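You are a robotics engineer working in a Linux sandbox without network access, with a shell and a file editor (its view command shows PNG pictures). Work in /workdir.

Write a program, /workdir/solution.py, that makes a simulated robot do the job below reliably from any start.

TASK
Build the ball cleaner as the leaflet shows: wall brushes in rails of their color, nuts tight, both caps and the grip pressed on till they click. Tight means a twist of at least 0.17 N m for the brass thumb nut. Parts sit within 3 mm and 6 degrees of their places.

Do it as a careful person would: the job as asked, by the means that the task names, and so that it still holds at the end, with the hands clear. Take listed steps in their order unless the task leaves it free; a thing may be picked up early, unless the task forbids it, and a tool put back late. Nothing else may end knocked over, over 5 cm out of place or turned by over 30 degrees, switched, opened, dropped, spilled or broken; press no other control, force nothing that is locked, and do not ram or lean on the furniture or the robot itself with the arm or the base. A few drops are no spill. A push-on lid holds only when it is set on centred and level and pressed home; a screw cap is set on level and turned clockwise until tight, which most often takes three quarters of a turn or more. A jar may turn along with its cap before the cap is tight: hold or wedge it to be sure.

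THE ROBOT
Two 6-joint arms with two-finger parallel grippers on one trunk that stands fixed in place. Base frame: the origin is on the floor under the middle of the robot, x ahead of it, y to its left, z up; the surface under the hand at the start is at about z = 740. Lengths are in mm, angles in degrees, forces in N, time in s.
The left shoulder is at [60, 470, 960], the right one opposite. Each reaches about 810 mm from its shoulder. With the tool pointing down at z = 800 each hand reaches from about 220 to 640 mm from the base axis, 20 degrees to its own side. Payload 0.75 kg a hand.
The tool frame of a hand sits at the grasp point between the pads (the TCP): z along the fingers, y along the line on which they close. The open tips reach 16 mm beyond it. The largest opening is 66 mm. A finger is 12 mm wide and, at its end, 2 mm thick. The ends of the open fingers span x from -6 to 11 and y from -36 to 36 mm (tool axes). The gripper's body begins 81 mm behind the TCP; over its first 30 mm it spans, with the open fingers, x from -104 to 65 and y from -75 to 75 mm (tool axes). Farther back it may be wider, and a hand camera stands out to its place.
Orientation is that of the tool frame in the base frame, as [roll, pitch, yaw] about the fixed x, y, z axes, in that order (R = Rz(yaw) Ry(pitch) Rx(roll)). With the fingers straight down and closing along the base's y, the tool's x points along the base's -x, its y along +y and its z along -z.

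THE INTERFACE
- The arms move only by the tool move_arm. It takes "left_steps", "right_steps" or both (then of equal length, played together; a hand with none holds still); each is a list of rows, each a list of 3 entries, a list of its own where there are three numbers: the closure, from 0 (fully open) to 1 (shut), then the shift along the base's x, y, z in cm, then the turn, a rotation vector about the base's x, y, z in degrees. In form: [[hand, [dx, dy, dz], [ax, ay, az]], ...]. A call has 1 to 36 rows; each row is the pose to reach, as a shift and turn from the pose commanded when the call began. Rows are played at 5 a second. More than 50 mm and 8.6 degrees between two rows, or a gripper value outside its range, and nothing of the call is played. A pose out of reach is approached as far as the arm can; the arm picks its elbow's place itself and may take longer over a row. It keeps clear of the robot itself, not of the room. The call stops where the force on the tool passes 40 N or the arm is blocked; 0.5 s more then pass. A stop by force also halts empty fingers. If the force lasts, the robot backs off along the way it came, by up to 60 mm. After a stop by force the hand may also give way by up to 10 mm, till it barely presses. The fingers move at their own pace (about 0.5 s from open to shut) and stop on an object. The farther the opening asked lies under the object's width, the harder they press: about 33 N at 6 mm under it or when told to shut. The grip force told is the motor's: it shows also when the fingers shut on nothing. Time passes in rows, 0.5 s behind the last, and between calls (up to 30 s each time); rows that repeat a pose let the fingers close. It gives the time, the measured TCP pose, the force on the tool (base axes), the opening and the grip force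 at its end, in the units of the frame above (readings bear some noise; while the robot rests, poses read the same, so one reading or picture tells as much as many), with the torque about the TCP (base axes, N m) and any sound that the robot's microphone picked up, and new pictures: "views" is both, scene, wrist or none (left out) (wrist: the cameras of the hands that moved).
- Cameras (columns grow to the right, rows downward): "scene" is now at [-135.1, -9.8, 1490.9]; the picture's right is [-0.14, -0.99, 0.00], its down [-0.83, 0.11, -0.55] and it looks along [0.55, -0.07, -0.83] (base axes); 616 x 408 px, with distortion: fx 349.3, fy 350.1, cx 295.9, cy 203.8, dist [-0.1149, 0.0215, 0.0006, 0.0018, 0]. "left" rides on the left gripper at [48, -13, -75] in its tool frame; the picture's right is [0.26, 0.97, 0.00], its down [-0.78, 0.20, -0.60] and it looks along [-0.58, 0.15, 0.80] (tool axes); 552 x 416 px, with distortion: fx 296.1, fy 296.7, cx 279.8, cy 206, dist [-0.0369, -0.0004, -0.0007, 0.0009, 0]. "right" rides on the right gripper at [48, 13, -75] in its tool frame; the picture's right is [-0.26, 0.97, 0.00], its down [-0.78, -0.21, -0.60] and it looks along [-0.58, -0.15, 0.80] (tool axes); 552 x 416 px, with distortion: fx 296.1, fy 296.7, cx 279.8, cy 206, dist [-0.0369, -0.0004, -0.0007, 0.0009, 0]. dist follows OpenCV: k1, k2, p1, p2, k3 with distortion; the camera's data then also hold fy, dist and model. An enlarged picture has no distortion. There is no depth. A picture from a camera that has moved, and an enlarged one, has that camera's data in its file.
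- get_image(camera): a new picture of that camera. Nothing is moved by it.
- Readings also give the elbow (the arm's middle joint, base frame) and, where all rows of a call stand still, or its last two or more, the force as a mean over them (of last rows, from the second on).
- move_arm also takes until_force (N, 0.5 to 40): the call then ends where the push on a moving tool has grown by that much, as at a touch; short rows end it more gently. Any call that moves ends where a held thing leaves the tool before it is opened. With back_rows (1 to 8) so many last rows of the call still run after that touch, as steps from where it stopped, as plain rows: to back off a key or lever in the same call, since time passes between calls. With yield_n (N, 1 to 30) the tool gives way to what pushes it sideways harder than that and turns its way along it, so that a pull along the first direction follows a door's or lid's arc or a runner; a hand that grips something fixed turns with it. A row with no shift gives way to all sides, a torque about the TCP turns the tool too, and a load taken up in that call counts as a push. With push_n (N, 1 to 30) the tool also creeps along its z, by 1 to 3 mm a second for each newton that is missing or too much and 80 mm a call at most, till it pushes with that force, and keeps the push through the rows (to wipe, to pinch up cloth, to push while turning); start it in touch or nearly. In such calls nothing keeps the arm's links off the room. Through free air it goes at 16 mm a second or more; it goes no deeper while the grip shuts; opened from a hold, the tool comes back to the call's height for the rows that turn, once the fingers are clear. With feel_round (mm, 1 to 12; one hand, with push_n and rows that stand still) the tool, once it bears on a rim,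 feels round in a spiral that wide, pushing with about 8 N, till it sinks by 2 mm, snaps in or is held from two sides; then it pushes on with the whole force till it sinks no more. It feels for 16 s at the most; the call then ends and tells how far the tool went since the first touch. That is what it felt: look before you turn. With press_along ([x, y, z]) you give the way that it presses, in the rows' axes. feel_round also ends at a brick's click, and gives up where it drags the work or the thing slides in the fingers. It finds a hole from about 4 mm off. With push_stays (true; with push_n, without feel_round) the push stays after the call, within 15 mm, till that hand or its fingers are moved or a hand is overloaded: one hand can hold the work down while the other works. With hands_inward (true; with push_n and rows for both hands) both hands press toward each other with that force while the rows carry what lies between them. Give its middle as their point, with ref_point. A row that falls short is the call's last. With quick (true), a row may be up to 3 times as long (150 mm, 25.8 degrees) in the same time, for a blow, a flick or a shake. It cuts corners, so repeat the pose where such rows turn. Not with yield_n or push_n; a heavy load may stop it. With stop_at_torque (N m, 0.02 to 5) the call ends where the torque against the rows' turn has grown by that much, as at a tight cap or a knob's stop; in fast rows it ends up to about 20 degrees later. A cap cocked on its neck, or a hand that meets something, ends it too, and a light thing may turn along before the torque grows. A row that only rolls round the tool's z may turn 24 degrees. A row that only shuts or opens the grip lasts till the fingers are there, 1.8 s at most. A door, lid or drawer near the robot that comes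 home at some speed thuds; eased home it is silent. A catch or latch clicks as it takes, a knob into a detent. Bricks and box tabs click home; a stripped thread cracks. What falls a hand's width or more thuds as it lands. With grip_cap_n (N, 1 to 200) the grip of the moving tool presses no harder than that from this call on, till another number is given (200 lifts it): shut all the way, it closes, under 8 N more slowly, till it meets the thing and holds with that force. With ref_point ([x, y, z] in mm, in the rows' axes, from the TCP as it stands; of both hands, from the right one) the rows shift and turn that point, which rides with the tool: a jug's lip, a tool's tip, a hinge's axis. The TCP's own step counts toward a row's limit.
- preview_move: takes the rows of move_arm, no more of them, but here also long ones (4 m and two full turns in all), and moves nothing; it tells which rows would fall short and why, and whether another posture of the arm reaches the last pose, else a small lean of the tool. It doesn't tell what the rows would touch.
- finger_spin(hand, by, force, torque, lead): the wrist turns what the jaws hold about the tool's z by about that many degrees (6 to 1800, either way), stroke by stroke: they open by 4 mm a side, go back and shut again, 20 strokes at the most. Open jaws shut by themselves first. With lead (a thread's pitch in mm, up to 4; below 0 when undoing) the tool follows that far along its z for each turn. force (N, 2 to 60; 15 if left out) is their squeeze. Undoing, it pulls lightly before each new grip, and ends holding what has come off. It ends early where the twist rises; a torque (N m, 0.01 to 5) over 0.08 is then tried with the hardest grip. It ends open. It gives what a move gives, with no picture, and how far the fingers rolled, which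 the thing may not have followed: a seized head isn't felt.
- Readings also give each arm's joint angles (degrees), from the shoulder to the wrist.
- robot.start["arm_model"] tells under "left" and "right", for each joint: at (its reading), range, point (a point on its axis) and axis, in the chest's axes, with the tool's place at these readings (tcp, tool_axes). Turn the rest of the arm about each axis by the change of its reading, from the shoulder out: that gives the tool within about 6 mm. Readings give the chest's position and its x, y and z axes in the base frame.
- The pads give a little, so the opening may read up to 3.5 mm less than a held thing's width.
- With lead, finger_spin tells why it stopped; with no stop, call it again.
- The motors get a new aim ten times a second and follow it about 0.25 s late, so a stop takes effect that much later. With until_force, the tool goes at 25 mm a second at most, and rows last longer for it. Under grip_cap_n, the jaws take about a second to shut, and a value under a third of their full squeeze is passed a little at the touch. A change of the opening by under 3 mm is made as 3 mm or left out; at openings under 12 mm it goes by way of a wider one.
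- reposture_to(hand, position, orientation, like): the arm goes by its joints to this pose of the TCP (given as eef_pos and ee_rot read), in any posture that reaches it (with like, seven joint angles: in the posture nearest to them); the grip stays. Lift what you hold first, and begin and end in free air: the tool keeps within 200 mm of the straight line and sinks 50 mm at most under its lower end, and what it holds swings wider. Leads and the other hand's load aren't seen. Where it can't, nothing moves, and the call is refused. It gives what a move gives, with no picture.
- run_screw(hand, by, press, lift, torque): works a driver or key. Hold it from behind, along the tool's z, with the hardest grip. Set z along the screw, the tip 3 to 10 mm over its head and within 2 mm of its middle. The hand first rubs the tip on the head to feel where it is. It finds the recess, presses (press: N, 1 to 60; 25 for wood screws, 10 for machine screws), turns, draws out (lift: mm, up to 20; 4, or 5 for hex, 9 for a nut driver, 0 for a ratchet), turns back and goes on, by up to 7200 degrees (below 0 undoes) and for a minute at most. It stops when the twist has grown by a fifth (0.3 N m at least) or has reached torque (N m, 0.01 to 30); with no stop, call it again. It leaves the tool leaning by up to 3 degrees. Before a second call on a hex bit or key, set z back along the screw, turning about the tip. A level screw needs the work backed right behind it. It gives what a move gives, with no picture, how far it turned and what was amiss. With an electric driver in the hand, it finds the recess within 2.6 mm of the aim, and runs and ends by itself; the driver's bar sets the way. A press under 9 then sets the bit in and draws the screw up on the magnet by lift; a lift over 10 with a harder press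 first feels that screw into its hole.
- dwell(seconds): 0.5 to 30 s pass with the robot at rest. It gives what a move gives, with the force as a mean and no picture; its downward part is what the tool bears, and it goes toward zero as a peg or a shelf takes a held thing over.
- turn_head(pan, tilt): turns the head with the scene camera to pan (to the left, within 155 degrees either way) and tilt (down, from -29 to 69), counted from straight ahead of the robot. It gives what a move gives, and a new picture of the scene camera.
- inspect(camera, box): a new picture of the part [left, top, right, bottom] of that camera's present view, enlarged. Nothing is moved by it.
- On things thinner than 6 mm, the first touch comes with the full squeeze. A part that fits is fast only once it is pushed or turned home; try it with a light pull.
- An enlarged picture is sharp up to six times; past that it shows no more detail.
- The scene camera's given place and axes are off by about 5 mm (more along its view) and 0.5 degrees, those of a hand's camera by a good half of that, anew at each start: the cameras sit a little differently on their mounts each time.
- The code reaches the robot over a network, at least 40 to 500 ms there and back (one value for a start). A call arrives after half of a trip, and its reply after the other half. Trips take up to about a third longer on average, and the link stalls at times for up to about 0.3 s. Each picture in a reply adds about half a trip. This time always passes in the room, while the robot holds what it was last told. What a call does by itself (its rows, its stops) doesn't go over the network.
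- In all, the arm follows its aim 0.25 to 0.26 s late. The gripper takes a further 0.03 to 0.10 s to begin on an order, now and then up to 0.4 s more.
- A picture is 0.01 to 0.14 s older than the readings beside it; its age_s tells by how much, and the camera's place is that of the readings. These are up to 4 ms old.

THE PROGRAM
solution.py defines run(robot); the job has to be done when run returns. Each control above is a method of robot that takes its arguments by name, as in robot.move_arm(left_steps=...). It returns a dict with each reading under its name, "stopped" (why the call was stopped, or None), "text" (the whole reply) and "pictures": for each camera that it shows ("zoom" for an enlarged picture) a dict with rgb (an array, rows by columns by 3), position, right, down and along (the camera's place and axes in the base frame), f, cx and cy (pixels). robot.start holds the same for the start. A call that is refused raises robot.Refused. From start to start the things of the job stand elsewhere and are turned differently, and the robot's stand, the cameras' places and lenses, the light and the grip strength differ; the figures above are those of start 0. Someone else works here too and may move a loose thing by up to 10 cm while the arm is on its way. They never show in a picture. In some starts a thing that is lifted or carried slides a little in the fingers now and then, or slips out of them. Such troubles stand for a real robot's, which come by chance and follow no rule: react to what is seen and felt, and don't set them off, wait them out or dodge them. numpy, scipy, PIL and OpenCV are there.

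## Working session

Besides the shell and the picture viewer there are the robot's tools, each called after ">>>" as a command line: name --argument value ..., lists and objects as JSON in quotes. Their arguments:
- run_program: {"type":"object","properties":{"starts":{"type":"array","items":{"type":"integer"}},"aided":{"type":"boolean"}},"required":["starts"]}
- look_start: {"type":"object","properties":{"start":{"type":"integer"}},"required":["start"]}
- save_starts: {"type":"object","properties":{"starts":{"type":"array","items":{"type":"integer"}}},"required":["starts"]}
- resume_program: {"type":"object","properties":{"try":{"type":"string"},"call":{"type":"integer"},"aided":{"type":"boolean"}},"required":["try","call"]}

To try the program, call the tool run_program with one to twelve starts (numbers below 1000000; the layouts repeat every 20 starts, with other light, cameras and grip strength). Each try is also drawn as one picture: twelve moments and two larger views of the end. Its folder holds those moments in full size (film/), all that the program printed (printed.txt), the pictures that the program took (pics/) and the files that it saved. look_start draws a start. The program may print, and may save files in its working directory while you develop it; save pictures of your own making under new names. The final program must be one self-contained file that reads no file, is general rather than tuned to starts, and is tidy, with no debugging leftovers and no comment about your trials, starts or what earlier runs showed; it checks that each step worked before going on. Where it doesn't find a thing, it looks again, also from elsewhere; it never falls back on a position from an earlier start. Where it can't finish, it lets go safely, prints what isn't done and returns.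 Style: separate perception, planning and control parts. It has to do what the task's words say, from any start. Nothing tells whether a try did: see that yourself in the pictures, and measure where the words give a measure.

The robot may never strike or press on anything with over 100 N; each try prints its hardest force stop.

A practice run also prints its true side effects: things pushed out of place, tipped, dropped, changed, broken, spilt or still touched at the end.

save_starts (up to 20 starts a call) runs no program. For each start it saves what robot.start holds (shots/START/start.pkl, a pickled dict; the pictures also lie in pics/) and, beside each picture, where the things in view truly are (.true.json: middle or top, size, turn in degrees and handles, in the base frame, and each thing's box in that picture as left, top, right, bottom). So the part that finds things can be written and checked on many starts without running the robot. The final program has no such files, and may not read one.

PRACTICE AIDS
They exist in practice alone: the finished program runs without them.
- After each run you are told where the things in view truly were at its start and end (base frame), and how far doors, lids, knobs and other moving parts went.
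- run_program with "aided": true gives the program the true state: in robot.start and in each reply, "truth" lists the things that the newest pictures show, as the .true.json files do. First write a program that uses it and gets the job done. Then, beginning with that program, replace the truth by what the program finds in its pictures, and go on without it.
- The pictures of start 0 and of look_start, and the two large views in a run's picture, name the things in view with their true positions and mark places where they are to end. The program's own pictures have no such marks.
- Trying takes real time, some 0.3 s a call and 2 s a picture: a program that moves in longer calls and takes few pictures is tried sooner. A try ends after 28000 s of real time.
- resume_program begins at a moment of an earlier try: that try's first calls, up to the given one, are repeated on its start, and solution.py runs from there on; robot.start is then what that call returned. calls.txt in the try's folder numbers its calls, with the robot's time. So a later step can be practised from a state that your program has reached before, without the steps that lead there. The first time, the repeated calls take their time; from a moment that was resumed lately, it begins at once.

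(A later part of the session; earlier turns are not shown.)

```bash
cd /workdir && for s in 0 4; do echo "=== $s"; ls runs/015_start$s | grep -v '^o_' | tr '\n' ' '; echo; awk '/PINCH lid/{f=1} f' runs/015_start$s/say.txt | head -75 | cut -c1-170; done
```

```text
=== 0
calls.txt ck_036_drag.pkl ck_062_seal_ring.pkl ck_149_lid.pkl film film.png log.pkl pics printed.txt say.txt solution.py 
[62 126.4] ===== PINCH lid right [-46   0  13] 30 0 at [ 604. -342.  762.]
[63 132.2] move r by [ 219.2  202.5 -144.2] off [-0.6 -0.3 -0.6] Fz 0.7 w 65.9
[63 132.2] move l by [ 54.2 504.7 109.2] off [ 0.4 -0.4  3.2] Fz 0.5 w 16.9
[64 132.2]   fit right board+ share 0.66 n 498 twist [-1.9 -6.1 -0.5  0.   0.4  0.3] 0.1s 
[64 132.2]   fit right lid share 0.67 n 404 twist [-0.  -0.   0.  -0.1 -0.1 -0.1] 0.1s 
[65 134.6] move r by [  2.2   6.5 -25. ] off [-0.4 -0.8  0.8] Fz 3.2 w 65.9
[66 134.6]   fit right board+ share 0.52 n 469 twist [-0.1  0.   0.7 -0.   0.2  0.1] 0.1s 
[66 134.6]   fit right lid share 0.51 n 393 twist [-0.  -0.1  0.1 -0.  -0.1 -0.1] 0.1s 
[67 136.8] move r by [  0.5   0.7 -16.1] off [-1.  -0.5 -0.8] Fz 2.5 w 65.9
[68 138.0] move r by [1.  0.5 0.8] off [-0.9  0.5 -1. ] Fz -1.2 w 65.9
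[69 139.2] move r by [ 0.9 -0.5  1. ] off [-0.6 -0.  -0.8] Fz -2.5 w 65.9
[70 140.9] grip right 0 -> 50.4 32.8 [ 4.9  2.3 -0.7]
[71 142.5] move r by [ 0.  0. 28.] off [-1.3 -0.1 -6.1] Fz -4.7 w 50.4
[73 142.5]   fit right lid share 0.45 n 377 twist [ 0.7  0.4 -0.1  0.1 -0.4 -0.1] 0.1s 
[73 142.5]   fit scene lid share 0.64 n 337 twist [-0.2 -0.3  1.4 -0.   0.2 -0. ] 0.1s 
[73 142.5]   in hand [ 0.5  0.3  0.6  0.2 -0.3 -0.1]
[74 148.3] move r by [-317.2  295.5   78.9] off [ 0.7  0.7 -1. ] Fz -2.8 w 50.4
[76 148.3]   fit right tub+ share 0.64 n 121 twist [ 2.3 -2.4  0.5 -1.3  0.2 -0.7] 0.1s 
[76 148.3]   fit right lid share 0.54 n 377 twist [-0.  -0.  -0.2 -0.1  0.2 -0. ] 0.1s 
[76 148.3]   fit scene tub+ share 0.62 n 263 twist [-1.5  0.3  1.7 -0.   0.1  0.3] 0.1s 
[76 148.3]   fit scene lid share 0.68 n 169 twist [-0.1  1.3  2.1 -0.3  0.2 -0.6] 0.1s 
[77 151.2] move r by [  2.1  -1.2 -14.5] off [ 0.4 -0.3  4.8] Fz 0.8 w 50.4
[79 151.2]   fit right tub+ share 0.64 n 108 twist [ 0.2  0.3  0.8 -0.1  0.2 -0.3] 0.1s 
[79 151.2]   fit right lid share 0.50 n 376 twist [-0.2 -0.1  0.1  0.1 -0.1  0.1] 0.1s 
[79 151.2]   fit scene tub+ share 0.62 n 251 twist [-1.1  0.1  1.6 -0.   0.   0.1] 0.1s 
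[79 151.2]   fit scene lid share 0.72 n 175 twist [-0.6  0.4  1.5 -0.1 -0.  -0.2] 0.1s 
[80 154.2] move r by [ 0.   0.5 -7.7] off [ 0.5 -0.6  1.3] Fz -0.7 w 50.4
[80 154.2]   before lower [ 0.5 -0.5 23.8 -0.  -0.   0.2] aside [0 0]
[81 155.6] move r by [-0.6  0.6 -7. ] off [1.  0.5 3.7] Fz 3.0 w 50.4 C
[81 155.6]   LOWERED lid [ 1.1  0.4 20.7  0.3 -0.2 -0.2] F [ 0.8 -0.8  3. ]
[82 156.9] move r by [-1.  -0.5  2.7] off [-0.3 -0.7 -1.3] Fz -5.0 w 50.4
[82 156.9]   before lower [-0.4 -0.9 21.8 -0.2  0.  -0.2] aside [0 0]
[83 158.3] move r by [ 0.3  0.7 -7. ] off [-1.   0.5  4.8] Fz 3.8 w 50.4 C
[83 158.3]   LOWERED lid [-1.1  0.6 19.5  0.1  0.1  0. ] F [-0.3 -1.2  3.8]
[84 159.5] move r by [ 1.  -0.5  2.4] off [-0.5 -0.6 -1.9] Fz -4.4 w 50.4
[84 159.5]   before lower [-0.6 -0.6 20.1 -0.2  0.1  0.1] aside [0 0]
[85 161.0] move r by [ 0.5  0.6 -7.1] off [0.4 0.4 6.4] Fz 8.5 w 50.4 C
[85 161.0]   LOWERED lid [ 0.5  0.4 19.7  0.3 -0.2 -0. ] F [-0.8 -1.7  8.5]
[86 162.4] move r by [-0.4 -0.3  6.2] off [-0.3 -0.5 -0.9] Fz -5.0 w 50.4
[88 162.4]   fit right tub+ share 0.69 n 105 twist [-0.1 -0.2 -0.4 -0.2  0.2 -0.2] 0.1s 
[88 162.4]   fit right lid share 0.53 n 375 twist [-0.1  0.1  0.6  0.4 -0.7  0.1] 0.1s 
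[88 162.4]   fit scene tub+ share 0.60 n 239 twist [-1.   0.1  1.5  0.  -0.   0.1] 0.1s 
[88 162.4]   fit scene lid share 0.71 n 178 twist [-0.2  0.4  1.5 -0.   0.1 -0.4] 0.1s 
[89 165.1] move r by [ 0.9  0.4 -3.3] off [-0.   0.2  2.1] Fz -1.6 w 50.4
[89 165.1]   before lower [ 0.7  0.1 24.4  0.1 -0.2 -0.1] aside [0.6 0. ]
[90 166.6] move r by [ 0.  -0.2 -6.9] off [0.1 0.9 3.6] Fz 3.0 w 50.4 C
[90 166.6]   LOWERED lid [ 0.8  0.8 21.1  0.1 -0.  -0.1] F [-0.4 -0.7  3. ]
[91 167.8] move r by [-1.3 -0.6  2.5] off [-0.6 -1.3 -2.7] Fz -4.3 w 50.4
[91 167.8]   before lower [-1.3 -0.9 20.7 -0.4  0.3 -0. ] aside [-0.5  0.5]
[92 169.2] move r by [ 0.6  1.2 -7.2] off [-0.2  0.4  6.3] Fz 8.8 w 50.4 C
[92 169.2]   LOWERED lid [-0.7  0.8 20.   0.2  0.  -0.1] F [-1.6 -3.   8.8]
[93 170.5] move r by [ 0.9 -1.5  2.5] off [ 0.3 -0.5 -1.1] Fz -4.8 w 50.4
[93 170.5]   before lower [ 0.2 -1.4 21.1 -0.1  0.3 -0. ] aside [ 0.1 -0.8]
[94 171.9] move r by [-0.3  0.5 -7.2] off [1.4 1.2 6.2] Fz 9.7 w 50.4 C
[94 171.9]   LOWERED lid [ 1.6  0.3 20.4  0.2 -0.1 -0.1] F [0.9 0.6 9.7]
[95 173.3] move r by [-1.5 -0.4  6.1] off [ 1.4  0.1 -1. ] Fz -4.9 w 50.4
[97 173.3]   fit right tub+ share 0.64 n 103 twist [ 0.4 -0.1 -0.1 -0.   0.3 -0.3] 0.1s 
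[97 173.3]   fit right lid share 0.53 n 370 twist [-0.2  0.1  0.4  0.3 -0.5  0.2] 0.1s 
[97 173.3]   fit scene tub+ share 0.64 n 249 twist [-0.9  0.1  1.3 -0.  -0.1  0.1] 0.1s 
[97 173.3]   fit scene lid share 0.72 n 201 twist [-1.1  0.5  2.   0.  -0.1 -0.3] 0.1s 
[98 176.0] move r by [-0.1  0.6 -2.6] off [ 0.1 -0.1  3.1] Fz -2.3 w 50.4
[98 176.0]   before lower [ 0.6  0.6 26.   0.5 -0.1 -0.2] aside [0.5 0.7]
[99 177.5] move r by [-0.1  0.  -7. ] off [-0.1 -0.1  3. ] Fz 0.9 w 50.4 C
[99 177.5]   LOWERED lid [ 0.4  0.7 22.   0.2  0.1  0.1] F [-2.3 -5.3  0.9]
[100 178.7] move r by [-1.3 -0.9  2.4] off [-1.5 -1.5 -2.1] Fz -3.8 w 50.4
[100 178.7]   before lower [-2.6 -1.6 22.2 -0.7  0.3  0.2] aside [-0.9 -0.2]
[101 180.3] move r by [ 1.5  1.5 -7.3] off [-0.3  1.   5.6] Fz 4.2 w 50.4 C
[101 180.3]   LOWERED lid [-1.1  0.9 20.8  0.2 -0.1  0. ] F [-0.5 -1.3  4.2]
[102 181.5] move r by [ 2.1 -1.1  2.6] off [ 0.2  0.2 -0.4] Fz -4.9 w 50.4
[102 181.5]   before lower [ 1.1 -0.3 23.  -0.1 -0.1  0.1] aside [ 0.8 -0.5]
[103 183.0] move r by [-0.2 -0.2 -6.9] off [-0.1  0.8  4.5] Fz 3.9 w 50.4 C
[103 183.0]   LOWERED lid [ 0.9  0.3 20.5  0.3 -0.1 -0. ] F [-0.7 -1.6  3.9]
[104 184.4] move r by [-0.8 -0.3  6.1] off [ 0.4 -0.3 -1.7] Fz -5.0 w 50.4
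[106 184.4]   fit right tub+ share 0.68 n 99 twist [-0.1 -0.1  0.2 -0.1  0.2 -0.2] 0.1s 
[106 184.4]   fit right lid share 0.52 n 368 twist [-0.   0.   0.5  0.4 -0.6  0.1] 0.1s 
=== 4
calls.txt ck_038_drag.pkl ck_063_seal_ring.pkl film film.png log.pkl pics printed.txt say.txt solution.py 
[63 121.8] ===== PINCH lid right [-46   0  13] 30 0 at [ 608. -347.  762.]
[64 127.3] move r by [ 226.5  194.6 -144.5] off [-2.4 -0.2 -1.6] Fz 0.4 w 65.8
[64 127.3] move l by [ 43.9 508.4 113.2] off [-0.6  0.   3.4] Fz 0.2 w 16.8
[65 127.3]   fit right board+ share 0.61 n 533 twist [-1.1  3.8 -3.  -0.4 -0.1  0.2] 0.2s 
[65 127.3]   fit right lid share 0.67 n 406 twist [ 0.3 -0.2 -0.4 -0.   0.  -0.1] 0.1s 
[66 129.6] move r by [  3.8  -4.2 -27. ] off [-1.2 -0.7 -1. ] Fz 2.1 w 65.8
[67 130.8] move r by [1.1 0.8 1.2] off [ 2.3 -0.4 -1.3] Fz -1.0 w 65.8
[68 132.0] move r by [-2.3  0.4  1.3] off [ 0.6 -0.1 -1.3] Fz -2.1 w 65.8
[69 132.0]   fit right board+ share 0.56 n 460 twist [ 0.  -0.3 -0.2 -0.  -0.   0.1] 0.1s 
[69 132.0]   fit right lid share 0.58 n 382 twist [ 0.1  0.  -0.1 -0.   0.1 -0.1] 0.1s 
[70 134.1] move r by [ -0.5   0.4 -14.9] off [1.2 0.6 1.8] Fz 2.4 w 65.8
[71 135.3] move r by [-1.2 -0.6 -1.7] off [ 1.4 -0.   1.6] Fz 1.8 w 65.8
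[72 136.5] move r by [-1.4  0.  -1.5] off [-0.3 -0.  -0.1] Fz -0.3 w 65.8
[73 138.1] grip right 0 -> 50.4 32.7 [7.9 3.4 2.3]
[74 139.7] move r by [ 0.  0. 28.] off [-2.3 -1.3 -5.9] Fz -5.4 w 50.4
[76 139.7]   fit right lid share 0.53 n 364 twist [ 0.   0.2 -0.1  0.1 -0.1  0. ] 0.1s 
[76 139.7]   fit scene lid share 0.63 n 338 twist [-0.8  0.5  1.1 -0.  -0.1  0. ] 0.1s 
[76 139.7]   in hand [ 0.5  0.4  0.3 -0.   0.1 -0. ]
[77 145.3] move r by [-303.5  298.9   79.7] off [-0.  -0.   0.9] Fz -2.1 w 50.4
[79 145.3]   fit right tub+ share 0.62 n 90 twist [ 0.   0.1  3.5 -0.9 -0.3 -0.9] 0.1s 
[79 145.3]   fit right lid share 0.53 n 364 twist [-0.2 -0.  -0.1  0.  -0.   0.1] 0.1s 
[79 145.3]   fit scene tub+ share 0.53 n 300 twist [-0.7  0.2  0.9  0.1  0.1  0.2] 0.1s 
[79 145.3]   fit scene lid share 0.72 n 179 twist [-0.2  1.5  1.6 -0.3  0.1 -0.7] 0.1s 
[80 148.0] move r by [ -1.4   1.7 -12.9] off [0.8 0.3 2.7] Fz 0.8 w 50.4
[82 148.0]   fit right tub+ share 0.56 n 93 twist [-0.2 -0.4  0.6 -0.2  0.4 -0.3] 0.1s 
[82 148.0]   fit right lid share 0.53 n 364 twist [-0.2 -0.1  0.  -0.1  0.   0.1] 0.1s 
[82 148.0]   fit scene tub+ share 0.54 n 279 twist [-1.   0.2  1.5 -0.   0.1  0.1] 0.1s 
[82 148.0]   fit scene lid share 0.73 n 190 twist [-0.4  0.3  1.1 -0.  -0.  -0.3] 0.1s 
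[83 150.5] move r by [-0.5 -0.4 -5.8] off [ 0.3 -0.8 -0.4] Fz 0.6 w 50.4
[83 150.5]   before lower [ 0.2 -1.1 22.1 -0.1  0.  -0.3] aside [0 0]
[84 151.9] move r by [-0.3  0.8 -7. ] off [1.2 1.3 4.6] Fz 7.6 w 50.4 C
[84 151.9]   LOWERED lid [ 1.5  1.2 20.   0.5 -0.3 -0.2] F [1.  1.7 7.6]
[85 153.1] move r by [-1.2 -1.2  2.8] off [-0.3 -1.3 -1.8] Fz -5.7 w 50.4
[85 153.1]   before lower [-0.5 -1.4 20.7 -0.3  0.  -0.1] aside [0 0]
[86 154.5] move r by [ 0.3  1.3 -7. ] off [-0.  -0.1  5.1] Fz 5.3 w 50.4 C
[86 154.5]   LOWERED lid [-0.1  0.  18.9  0.  -0.   0.1] F [-1.  -2.   5.3]
[87 155.7] move r by [0.1 0.1 2.5] off [-0.6 -0.2 -0.8] Fz -5.3 w 50.4
[87 155.7]   before lower [-0.7 -0.2 20.3 -0.1  0.2  0.1] aside [0 0]
[88 157.1] move r by [ 0.6  0.2 -7.2] off [-0.5 -0.1  3.3] Fz 3.6 w 50.4 C
[88 157.1]   LOWERED lid [-0.5 -0.1 16.8  0.2 -0.1 -0.1] F [0.8 0.5 3.6]
[89 158.5] move r by [0.5 0.2 6.1] off [-1.2 -1.  -1.7] Fz -6.1 w 50.4
[91 158.5]   fit right tub+ share 0.58 n 89 twist [ 0.  -0.2 -0.3  0.1  0.4 -0.3] 0.1s 
[91 158.5]   fit right lid share 0.56 n 357 twist [ 0.4  0.7  2.7  2.1 -3.1  0.5] 0.1s 
[91 158.5]   fit scene tub+ share 0.54 n 253 twist [-0.8  0.1  1.2  0.1 -0.   0.1] 0.1s 
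[91 158.5]   fit scene lid share 0.70 n 188 twist [ 0.   0.2  1.   0.1  0.  -0.5] 0.1s 
[92 161.2] move r by [ 2.6  1.3 -2.4] off [ 0.9 -0.2  1.6] Fz -1.0 w 50.4
[92 161.2]   before lower [ 1.6 -0.3 21.1  0.2 -0.2 -0.1] aside [0.6 0. ]
[93 162.6] move r by [-0.9  0.2 -6.8] off [1.6 0.7 6.1] Fz 5.8 w 50.4 C
[93 162.6]   LOWERED lid [ 2.4  0.5 20.5  0.4 -0.4 -0.1] F [-2.  -3.   5.8]
[94 163.8] move r by [-2.7 -0.3  2.8] off [-1.4 -0.2 -1.7] Fz -4.4 w 50.4
[94 163.8]   before lower [-1.9  0.6 21.2 -0.1  0.1  0.2] aside [-0.5  0.5]
[95 165.2] move r by [ 1.4  0.1 -7. ] off [-0.1  0.5  5.4] Fz 5.9 w 50.4 C
[95 165.2]   LOWERED lid [-0.6  1.  19.7  0.2 -0.1  0. ] F [-3.  -3.1  5.9]
[96 166.4] move r by [ 0.9 -1.6  2.6] off [ 0.4 -0.7 -1.6] Fz -5.2 w 50.4
[96 166.4]   before lower [ 0.3 -1.4 20.6 -0.2  0.2  0.2] aside [ 0.1 -0.8]
[97 167.8] move r by [-0.4  0.7 -7.1] off [0.5 1.3 6.6] Fz 9.0 w 50.4 C
[97 167.8]   LOWERED lid [ 0.7  0.5 20.2  0.3 -0.   0. ] F [2.2 0.3 9. ]
[98 169.2] move r by [-0.7 -0.5  6. ] off [-0.1 -0.9 -1.4] Fz -5.0 w 50.4
[100 169.2]   fit right tub+ share 0.65 n 75 twist [-0.5  0.1  0.9  0.1  0.1  0.3] 0.1s 
[100 169.2]   fit right lid share 0.55 n 354 twist [-0.1  0.1  0.4  0.4 -0.5  0.3] 0.1s 
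[100 169.2]   fit scene tub+ share 0.52 n 270 twist [-0.4  0.   0.7  0.   0.   0.1] 0.1s 
[100 169.2]   fit scene lid share 0.73 n 233 twist [-1.   0.2  1.8 -0.  -0.  -0.1] 0.1s 
[101 171.7] move r by [ 0.6  1.7 -1.5] off [-0.2  0.2  1.9] Fz -0.7 w 50.4
[101 171.7]   before lower [ 0.3  0.9 24.7  0.2 -0.1 -0.2] aside [0.5 0.7]
[102 173.1] move r by [ 0.2 -0.3 -7. ] off [0.1 0.7 3.4] Fz 0.5 w 50.4 C
[102 173.1]   LOWERED lid [ 0.7  1.6 21.2  0.5 -0.1  0. ] F [0.9 2.6 0.5]
[103 174.2] move r by [-1.4 -1.7  2.6] off [ 0.5 -0.6 -1. ] Fz -4.3 w 50.4
[103 174.2]   before lower [-0.6 -0.7 22.6 -0.1  0.2  0.1] aside [-0.9 -0.2]
[104 175.6] move r by [-0.5  0.6 -7.1] off [1.2 1.  4.2] Fz 3.9 w 50.4 C
[104 175.6]   LOWERED lid [ 0.5  0.7 20.   0.3 -0.1 -0.1] F [ 0.4 -0.1  3.9]
[105 176.8] move r by [ 0.6 -1.2  2.6] off [-0.5 -0.4 -1.2] Fz -5.6 w 50.4
[105 176.8]   before lower [ 0.2 -1.  21.1 -0.1  0.2 -0.2] aside [ 0.8 -0.5]
[106 178.2] move r by [ 0.5  0.3 -7.2] off [1.3 1.  5.4] Fz 8.2 w 50.4 C
[106 178.2]   LOWERED lid [ 2.4  0.3 19.7  0.2 -0.3 -0.1] F [0.4 0.1 8.2]
[107 179.6] move r by [-2.2 -0.5  6.2] off [-0.7 -0.  -0.5] Fz -5.1 w 50.4
```

```bash
cd /workdir && for s in 0 1 2 3 4 5 6 7 8 9 10 11; do echo "=== $s: $(grep -m1 'PINCH lid' runs/015_start$s/say.txt | cut -c1-100)"; grep 'LOWERED lid' runs/015_start$s/say.txt | sed -E 's/.*LOWERED lid \[ *([^ ]+) +([^ ]+) +([^ ]+) +([^ ]+) +([^ ]+) +([^] ]+).*/(\1,\2,\3|\6)/' | head -20 | tr '\n' ' '; echo; done; cat dev/mont.py
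```

```text
=== 0: [62 126.4] ===== PINCH lid right [-46   0  13] 30 0 at [ 604. -342.  762.]
(1.1,0.4,20.7|-0.2) (-1.1,0.6,19.5|0.) (0.5,0.4,19.7|-0.) (0.8,0.8,21.1|-0.1) (-0.7,0.8,20.|-0.1) (1.6,0.3,20.4|-0.1) (0.4,0.7,22.|0.1) (-1.1,0.9,20.8|0.) (0.9,0.3,20.5|-0.) (0.3,1.6,22.6|-0.1) (-0.4,0.6,20.7|-0.) (2.8,1.8,21.5|0.) (-0.3,1.,22.4|-0.) (1.8,-0.5,21.3|-0.2) (0.1,2.7,21.3|-0.) (-1.4,0.2,20.8|0.2) (2.5,0.4,21.8|-0.) (-1.1,2.4,21.3|0.2) (-0.8,-0.8,-0.7|0.1) 
=== 1: [90 151.0] ===== PINCH lid right [-46   0  13] 30 0 at [ 603. -345.  763.]
(0.4,-0.2,19.6|-0.) (0.7,-0.2,18.2|-0.) (0.6,-0.1,17.9|-0.1) (0.4,0.8,19.3|0.2) (0.6,1.3,20.|-0.) (0.4,0.2,19.1|-0.) (0.2,2.5,20.9|0.2) (-0.5,0.9,18.|0.1) (0.,0.4,14.9|0.1) (0.1,2.9,21.4|-0.2) (-0.8,0.1,8.6|0.1) (-0.4,0.7,2.5|0.1) 
=== 2: [61 108.2] ===== PINCH lid right [-46   0  13] 30 0 at [ 605. -346.  763.]
(0.6,0.3,21.1|-0.1) (-0.6,-0.6,17.4|-0.1) (-1.1,-0.7,15.3|-0.2) (-0.8,0.4,8.5|0.3) (-0.8,0.1,1.6|0.1) 
=== 3: [73 121.5] ===== PINCH lid right [-46   0  13] 30 0 at [ 607. -342.  763.]
(-0.8,1.2,20.3|-0.4) (-0.7,1.,7.5|0.1) (-0.8,0.8,4.1|-0.) (-1.3,0.4,3.7|0.1) (-1.3,0.8,2.|0.1) 
=== 4: [63 121.8] ===== PINCH lid right [-46   0  13] 30 0 at [ 608. -347.  762.]
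(1.5,1.2,20.|-0.2) (-0.1,0.,18.9|0.1) (-0.5,-0.1,16.8|-0.1) (2.4,0.5,20.5|-0.1) (-0.6,1.,19.7|0.) (0.7,0.5,20.2|0.) (0.7,1.6,21.2|0.) (0.5,0.7,20.|-0.1) (2.4,0.3,19.7|-0.1) (0.7,2.,22.6|-0.) (0.4,0.8,20.8|-0.1) (2.2,2.,21.2|-0.2) (0.,2.2,20.7|-0.2) (2.2,-0.8,20.5|-0.1) (1.2,3.,21.5|0.2) (-0.7,0.4,22.2|-0.1) (3.2,0.9,20.8|-0.) (-0.9,2.5,20.2|-0.1) (1.8,2.5,20.7|-0.) (1.1,1.8,20.3|-0.) 
=== 5: [66 111.0] ===== PINCH lid right [-46   0  13] 30 0 at [ 605. -343.  763.]
(0.8,-0.5,20.4|-0.2) (0.8,-0.1,20.4|-0.1) (0.3,0.3,20.4|-0.1) (0.6,0.9,20.1|0.1) (-0.3,0.9,20.1|-0.) (1.2,1.,20.2|0.1) (1.,0.8,20.2|0.1) (-1.7,0.5,16.5|0.) (-0.7,0.7,13.5|0.4) (-1.3,0.9,2.|0.2) 
=== 6: [114 182.7] ===== PINCH lid right [-46   0  13] 30 0 at [ 603. -348.  764.]
(0.2,0.5,19.8|0.) (-0.4,0.,14.8|-0.2) (0.2,-0.2,7.5|-0.1) (0.4,0.5,8.6|0.1) (0.,0.4,5.2|-0.1) (0.1,0.,1.5|-0.2) 
=== 7: [106 185.5] ===== PINCH lid right [-46   0  13] 30 0 at [ 613. -346.  762.]
(2.3,0.7,21.4|0.2) (-0.7,-0.1,16.7|-0.1) (-0.2,0.1,1.4|0.) 
=== 8: [108 181.7] ===== PINCH lid right [-46   0  13] 30 0 at [ 607. -340.  764.]
(0.5,1.7,20.1|0.2) (-0.,1.3,19.9|-0.) (0.1,1.6,19.7|0.) (0.9,1.3,20.|0.2) (0.3,1.1,20.2|-0.) (-0.5,-0.4,15.9|0.2) (0.,0.7,19.7|0.1) (0.5,0.7,20.1|-0.1) (1.5,1.2,20.2|-0.2) (-0.2,2.2,19.9|-0.) (-0.4,-0.1,18.4|-0.2) (1.7,1.4,20.2|0.2) (-1.,1.8,20.6|0.1) (1.4,0.2,20.5|0.1) (0.9,2.2,21.|-0.1) (-0.5,-0.1,21.3|-0.2) (2.,-0.2,20.9|0.) (0.5,2.,20.9|-0.1) (1.4,0.9,19.7|-0.) (1.2,0.6,19.8|-0.) 
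=== 9: [66 112.7] ===== PINCH lid right [-46   0  13] 30 0 at [ 605. -345.  763.]
(1.2,0.6,21.1|-0.) (0.6,0.6,20.2|-0.1) (-0.5,0.1,18.7|0.) (1.8,2.1,20.9|-0.) (0.1,2.4,20.6|0.1) (0.4,0.7,20.7|0.) (0.6,2.4,21.8|0.) (-0.8,0.5,19.8|0.1) (-0.1,-0.,18.6|0.) (-0.3,2.3,21.1|0.1) (-0.5,-0.3,13.5|0.) (-0.4,-0.,9.5|0.1) (-0.5,0.2,10.1|0.1) (-0.2,-0.5,9.9|0.1) (-0.1,0.1,10.7|0.2) (-0.1,-0.2,10.5|-0.2) (-0.3,0.3,10.|0.1) (-0.3,0.3,8.3|-0.1) 
=== 10: [196 295.4] ===== PINCH lid right [-46   0  13] 30 0 at [ 606. -340.  762.]
(-0.4,0.3,19.7|-0.1) (0.5,1.9,19.7|0.1) (0.3,0.,5.2|-0.2) (0.4,0.8,1.|0.) 
=== 11: [216 314.8] ===== PINCH lid right [-46   0  13] 30 0 at [ 603. -342.  763.]
(1.4,3.,20.1|0.) (-0.2,0.6,19.2|0.2) (0.3,0.6,19.1|0.) (0.9,2.8,20.4|-0.) (0.8,2.5,20.4|-0.1) (1.2,1.6,20.4|0.2) (0.4,0.3,19.2|0.2) (-0.2,-0.1,15.4|0.2) (-0.4,0.3,7.7|0.2) (-0.4,0.5,9.5|0.1) (-0.6,0.4,7.9|0.1) (0.,-0.1,5.6|0.) (-0.5,0.5,8.|0.2) (-0.3,-0.3,1.7|0.1) 
import sys,cv2,numpy as np
def mont(files,cols,out,scale=1.0):
    ims=[cv2.imread(f) if isinstance(f,str) else f for f in files]
    h=max(i.shape[0] for i in ims); w=max(i.shape[1] for i in ims)
    rows=(len(ims)+cols-1)//cols
    M=np.zeros((rows*h,cols*w,3),np.uint8)
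    for k,i in enumerate(ims):
        y,x=(k//cols)*h,(k%cols)*w
        M[y:y+i.shape[0],x:x+i.shape[1]]=i
        if isinstance(files[k],str): cv2.putText(M,files[k].split('/')[-1][:-4],(x+3,y+14),0,0.45,(255,0,255),1)
    if scale!=1: M=cv2.resize(M,None,fx=scale,fy=scale,interpolation=cv2.INTER_CUBIC if scale>1 else cv2.INTER_AREA)
    cv2.imwrite(out,M)
if __name__=='__main__':
    mont(sys.argv[4:],int(sys.argv[2]),sys.argv[1],float(sys.argv[3]))
```

View /workdir/runs/015_start0/o_088_right.jpg

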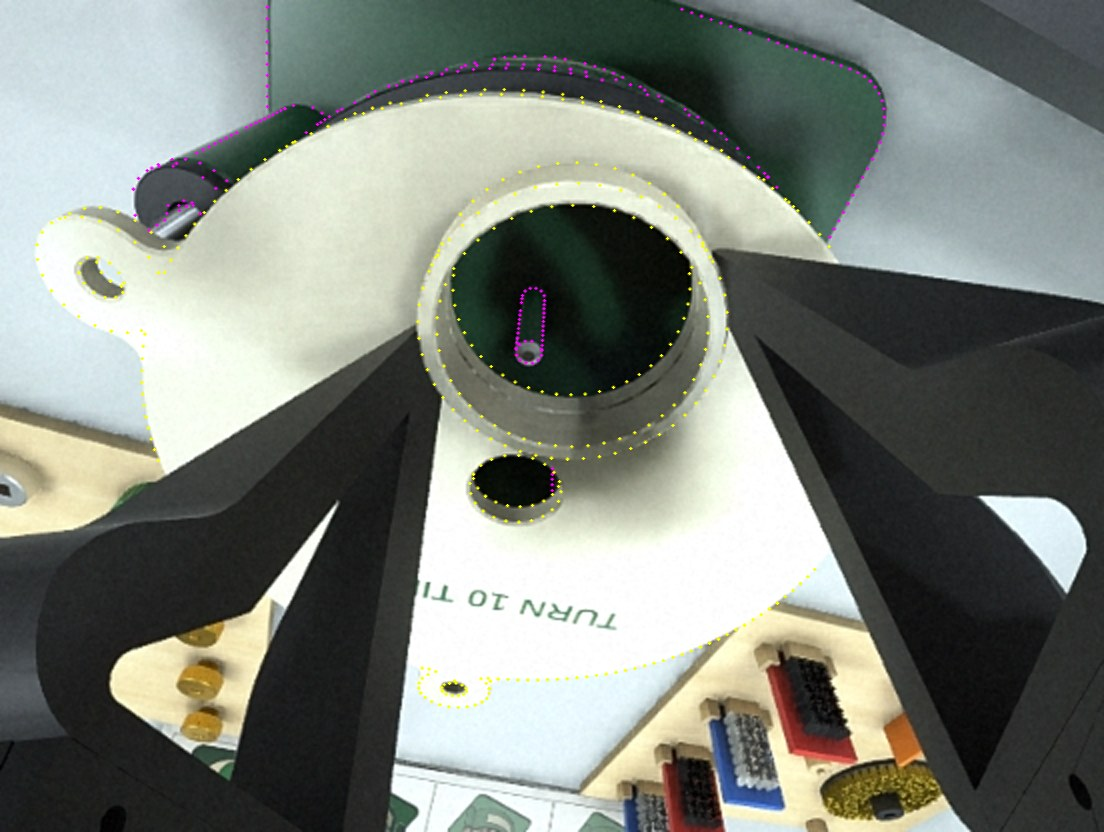

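View /workdir/runs/015_start0/o_088_scene.jpg

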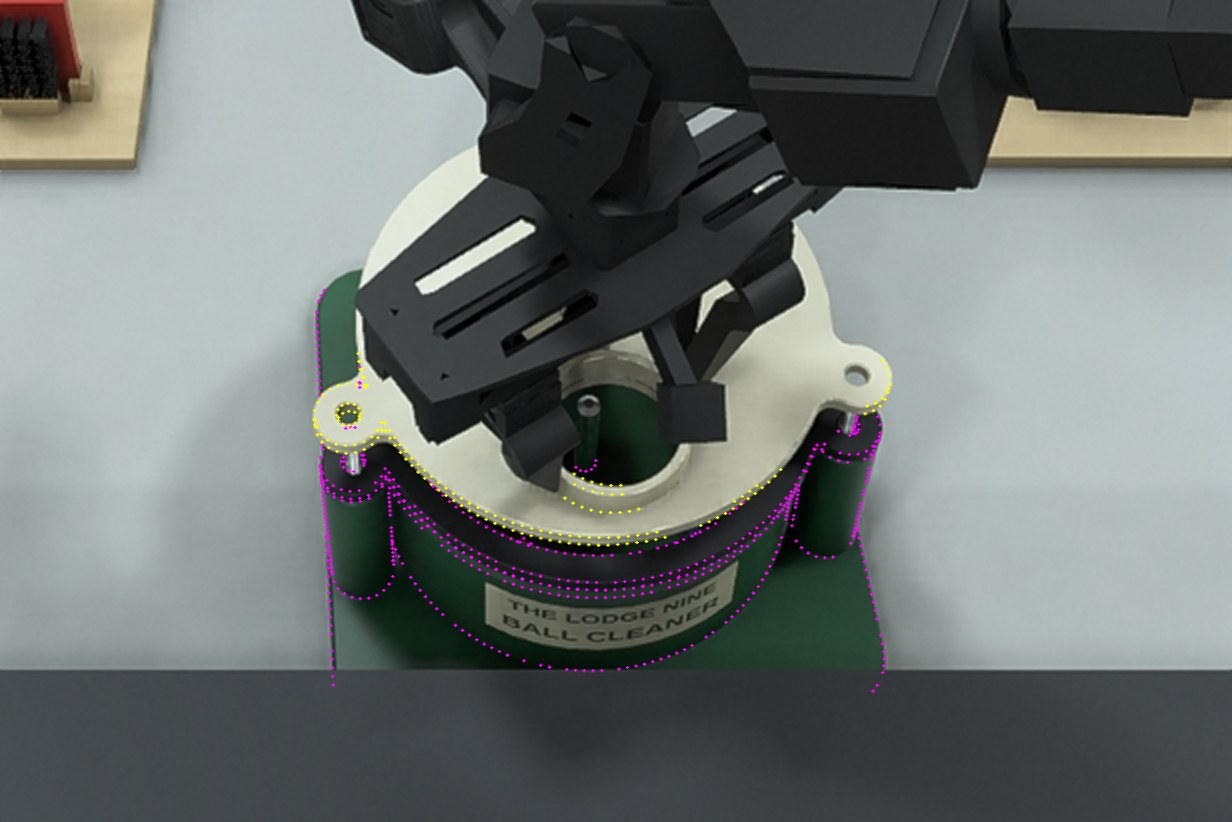

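```bash
cd /workdir && cat dev/replay.py dev/t1.py dev/off.py
```

```text
exec(open('dev/off.py').read())
class Replay:
    """Replays a run's replies in order."""
    class Refused(Exception): pass
    def __init__(s, run):
        s.run = run; D = pickle.load(open(f'{run}/log.pkl', 'rb')); s.log = D['log']; s.i = 0
        s.files = sorted(f for f in glob.glob(f'{run}/pics/*.png') if not os.path.basename(f).startswith('000'))
        k = 0
        for e in s.log:
            for c, p in (e['reply'].get('pictures') or {}).items():
                p['file'] = s.files[k]; k += 1
        s.start = dict(D['start']); s.start['pictures'] = {}
        for c in ('scene', 'left', 'right'):
            j = json.load(open(f'{run}/pics/000_{c}.json')); j['rgb'] = cv2.imread(f'{run}/pics/000_{c}.png')[:, :, ::-1].copy(); s.start['pictures'][c] = j
    def reply(s, i):
        r = s.log[i]['reply']
        for p in (r.get('pictures') or {}).values(): p['rgb'] = cv2.imread(p['file'])[:, :, ::-1].copy()
        return r
    def __getattr__(s, name):
        def f(**kw):
            assert s.log[s.i]['name'] == name, (s.i, name, s.log[s.i]['name']); s.i += 1
            return s.reply(s.i - 1)
        return f
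exec(open('dev/replay.py').read())
class R2(Replay):
    def inspect(s, camera, box):
        c = [(np.abs(np.array(e['args']['box']) - box).sum(), i) for i, e in enumerate(s.log[:12]) if e['name'] == 'inspect']
        return s.reply(min(c)[1])
for k in (0, 2, 3, 4, 5):
    rb = R2(f'runs/011_start{k}'); job = Job(rb); t0 = time.time()
    for arm in job.body.arms: job.scene.calibrate(arm, Picture(rb.start['pictures'][arm.side]))
    job.skills.park(); job.scene.turn_head(0, 46); job.scene.survey(); print(k, [t.name for t in job.scene.missing], round(time.time() - t0), [(t.name, t.pose[:2, 3].round(), round(yaw_of(t.pose))) for t in job.scene.things if t.name in ('crank', 'rotor')])
import glob,json,pickle,time,sys,os
for f in sorted(glob.glob('/workdir/src/*.py')): exec(compile(open(f).read(),f,'exec'))
np.set_printoptions(precision=2,suppress=True,linewidth=170)
def load(f):
    j=json.load(open(f[:-4]+'.json')); j['rgb']=cv2.imread(f)[:,:,::-1].copy(); return Picture(j)
def camcov(Tcb,st,sr):
    A=adjoint(inverse(Tcb)); return A@spread(st,st,st,sr,sr,sr)@A.T
def draw(pic,items,scale=2,box=None,gamma=0.8):
    im=(255*(pic.rgb[:,:,::-1]/255.)**gamma).astype(np.uint8)
    x0,y0,x1,y1=box or (0,0,*pic.size)
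    im=cv2.resize(im[y0:y1,x0:x1],None,fx=scale,fy=scale,interpolation=cv2.INTER_CUBIC)
    for members,T,bl,col in items:
        o=Outline(pic,members,T,bl,limit=3000)
        for u,v in pic.project(apply(T,o.points)):
            cv2.circle(im,(int(((u-x0+.5)*scale-.5)*4),int(((v-y0+.5)*scale-.5)*4)),4,col,-1,cv2.LINE_AA,2)
    return im
LAY=[('board',upright(570,300,740)),('floor brush',upright(605,362,749)),('seal ring',upright(605,362,761)),('rotor',upright(478,300,749,60)),('bushing',upright(472,405,749))]+[(('red','blue')[i%2]+' wall brush',upright(465+70*i,185,749)) for i in range(4)]
RAY=[('board',upright(570,-280,740)),('lid',upright(605,-342,761)),('crank',upright(465,-245.5,749)),('port cap',upright(472,-168,749)),('shaft cap',upright(530,-218,749)),('grip',upright(470,-390,749))]+[('nut',upright(545+65*i,-155,749)) for i in range(3)]
```

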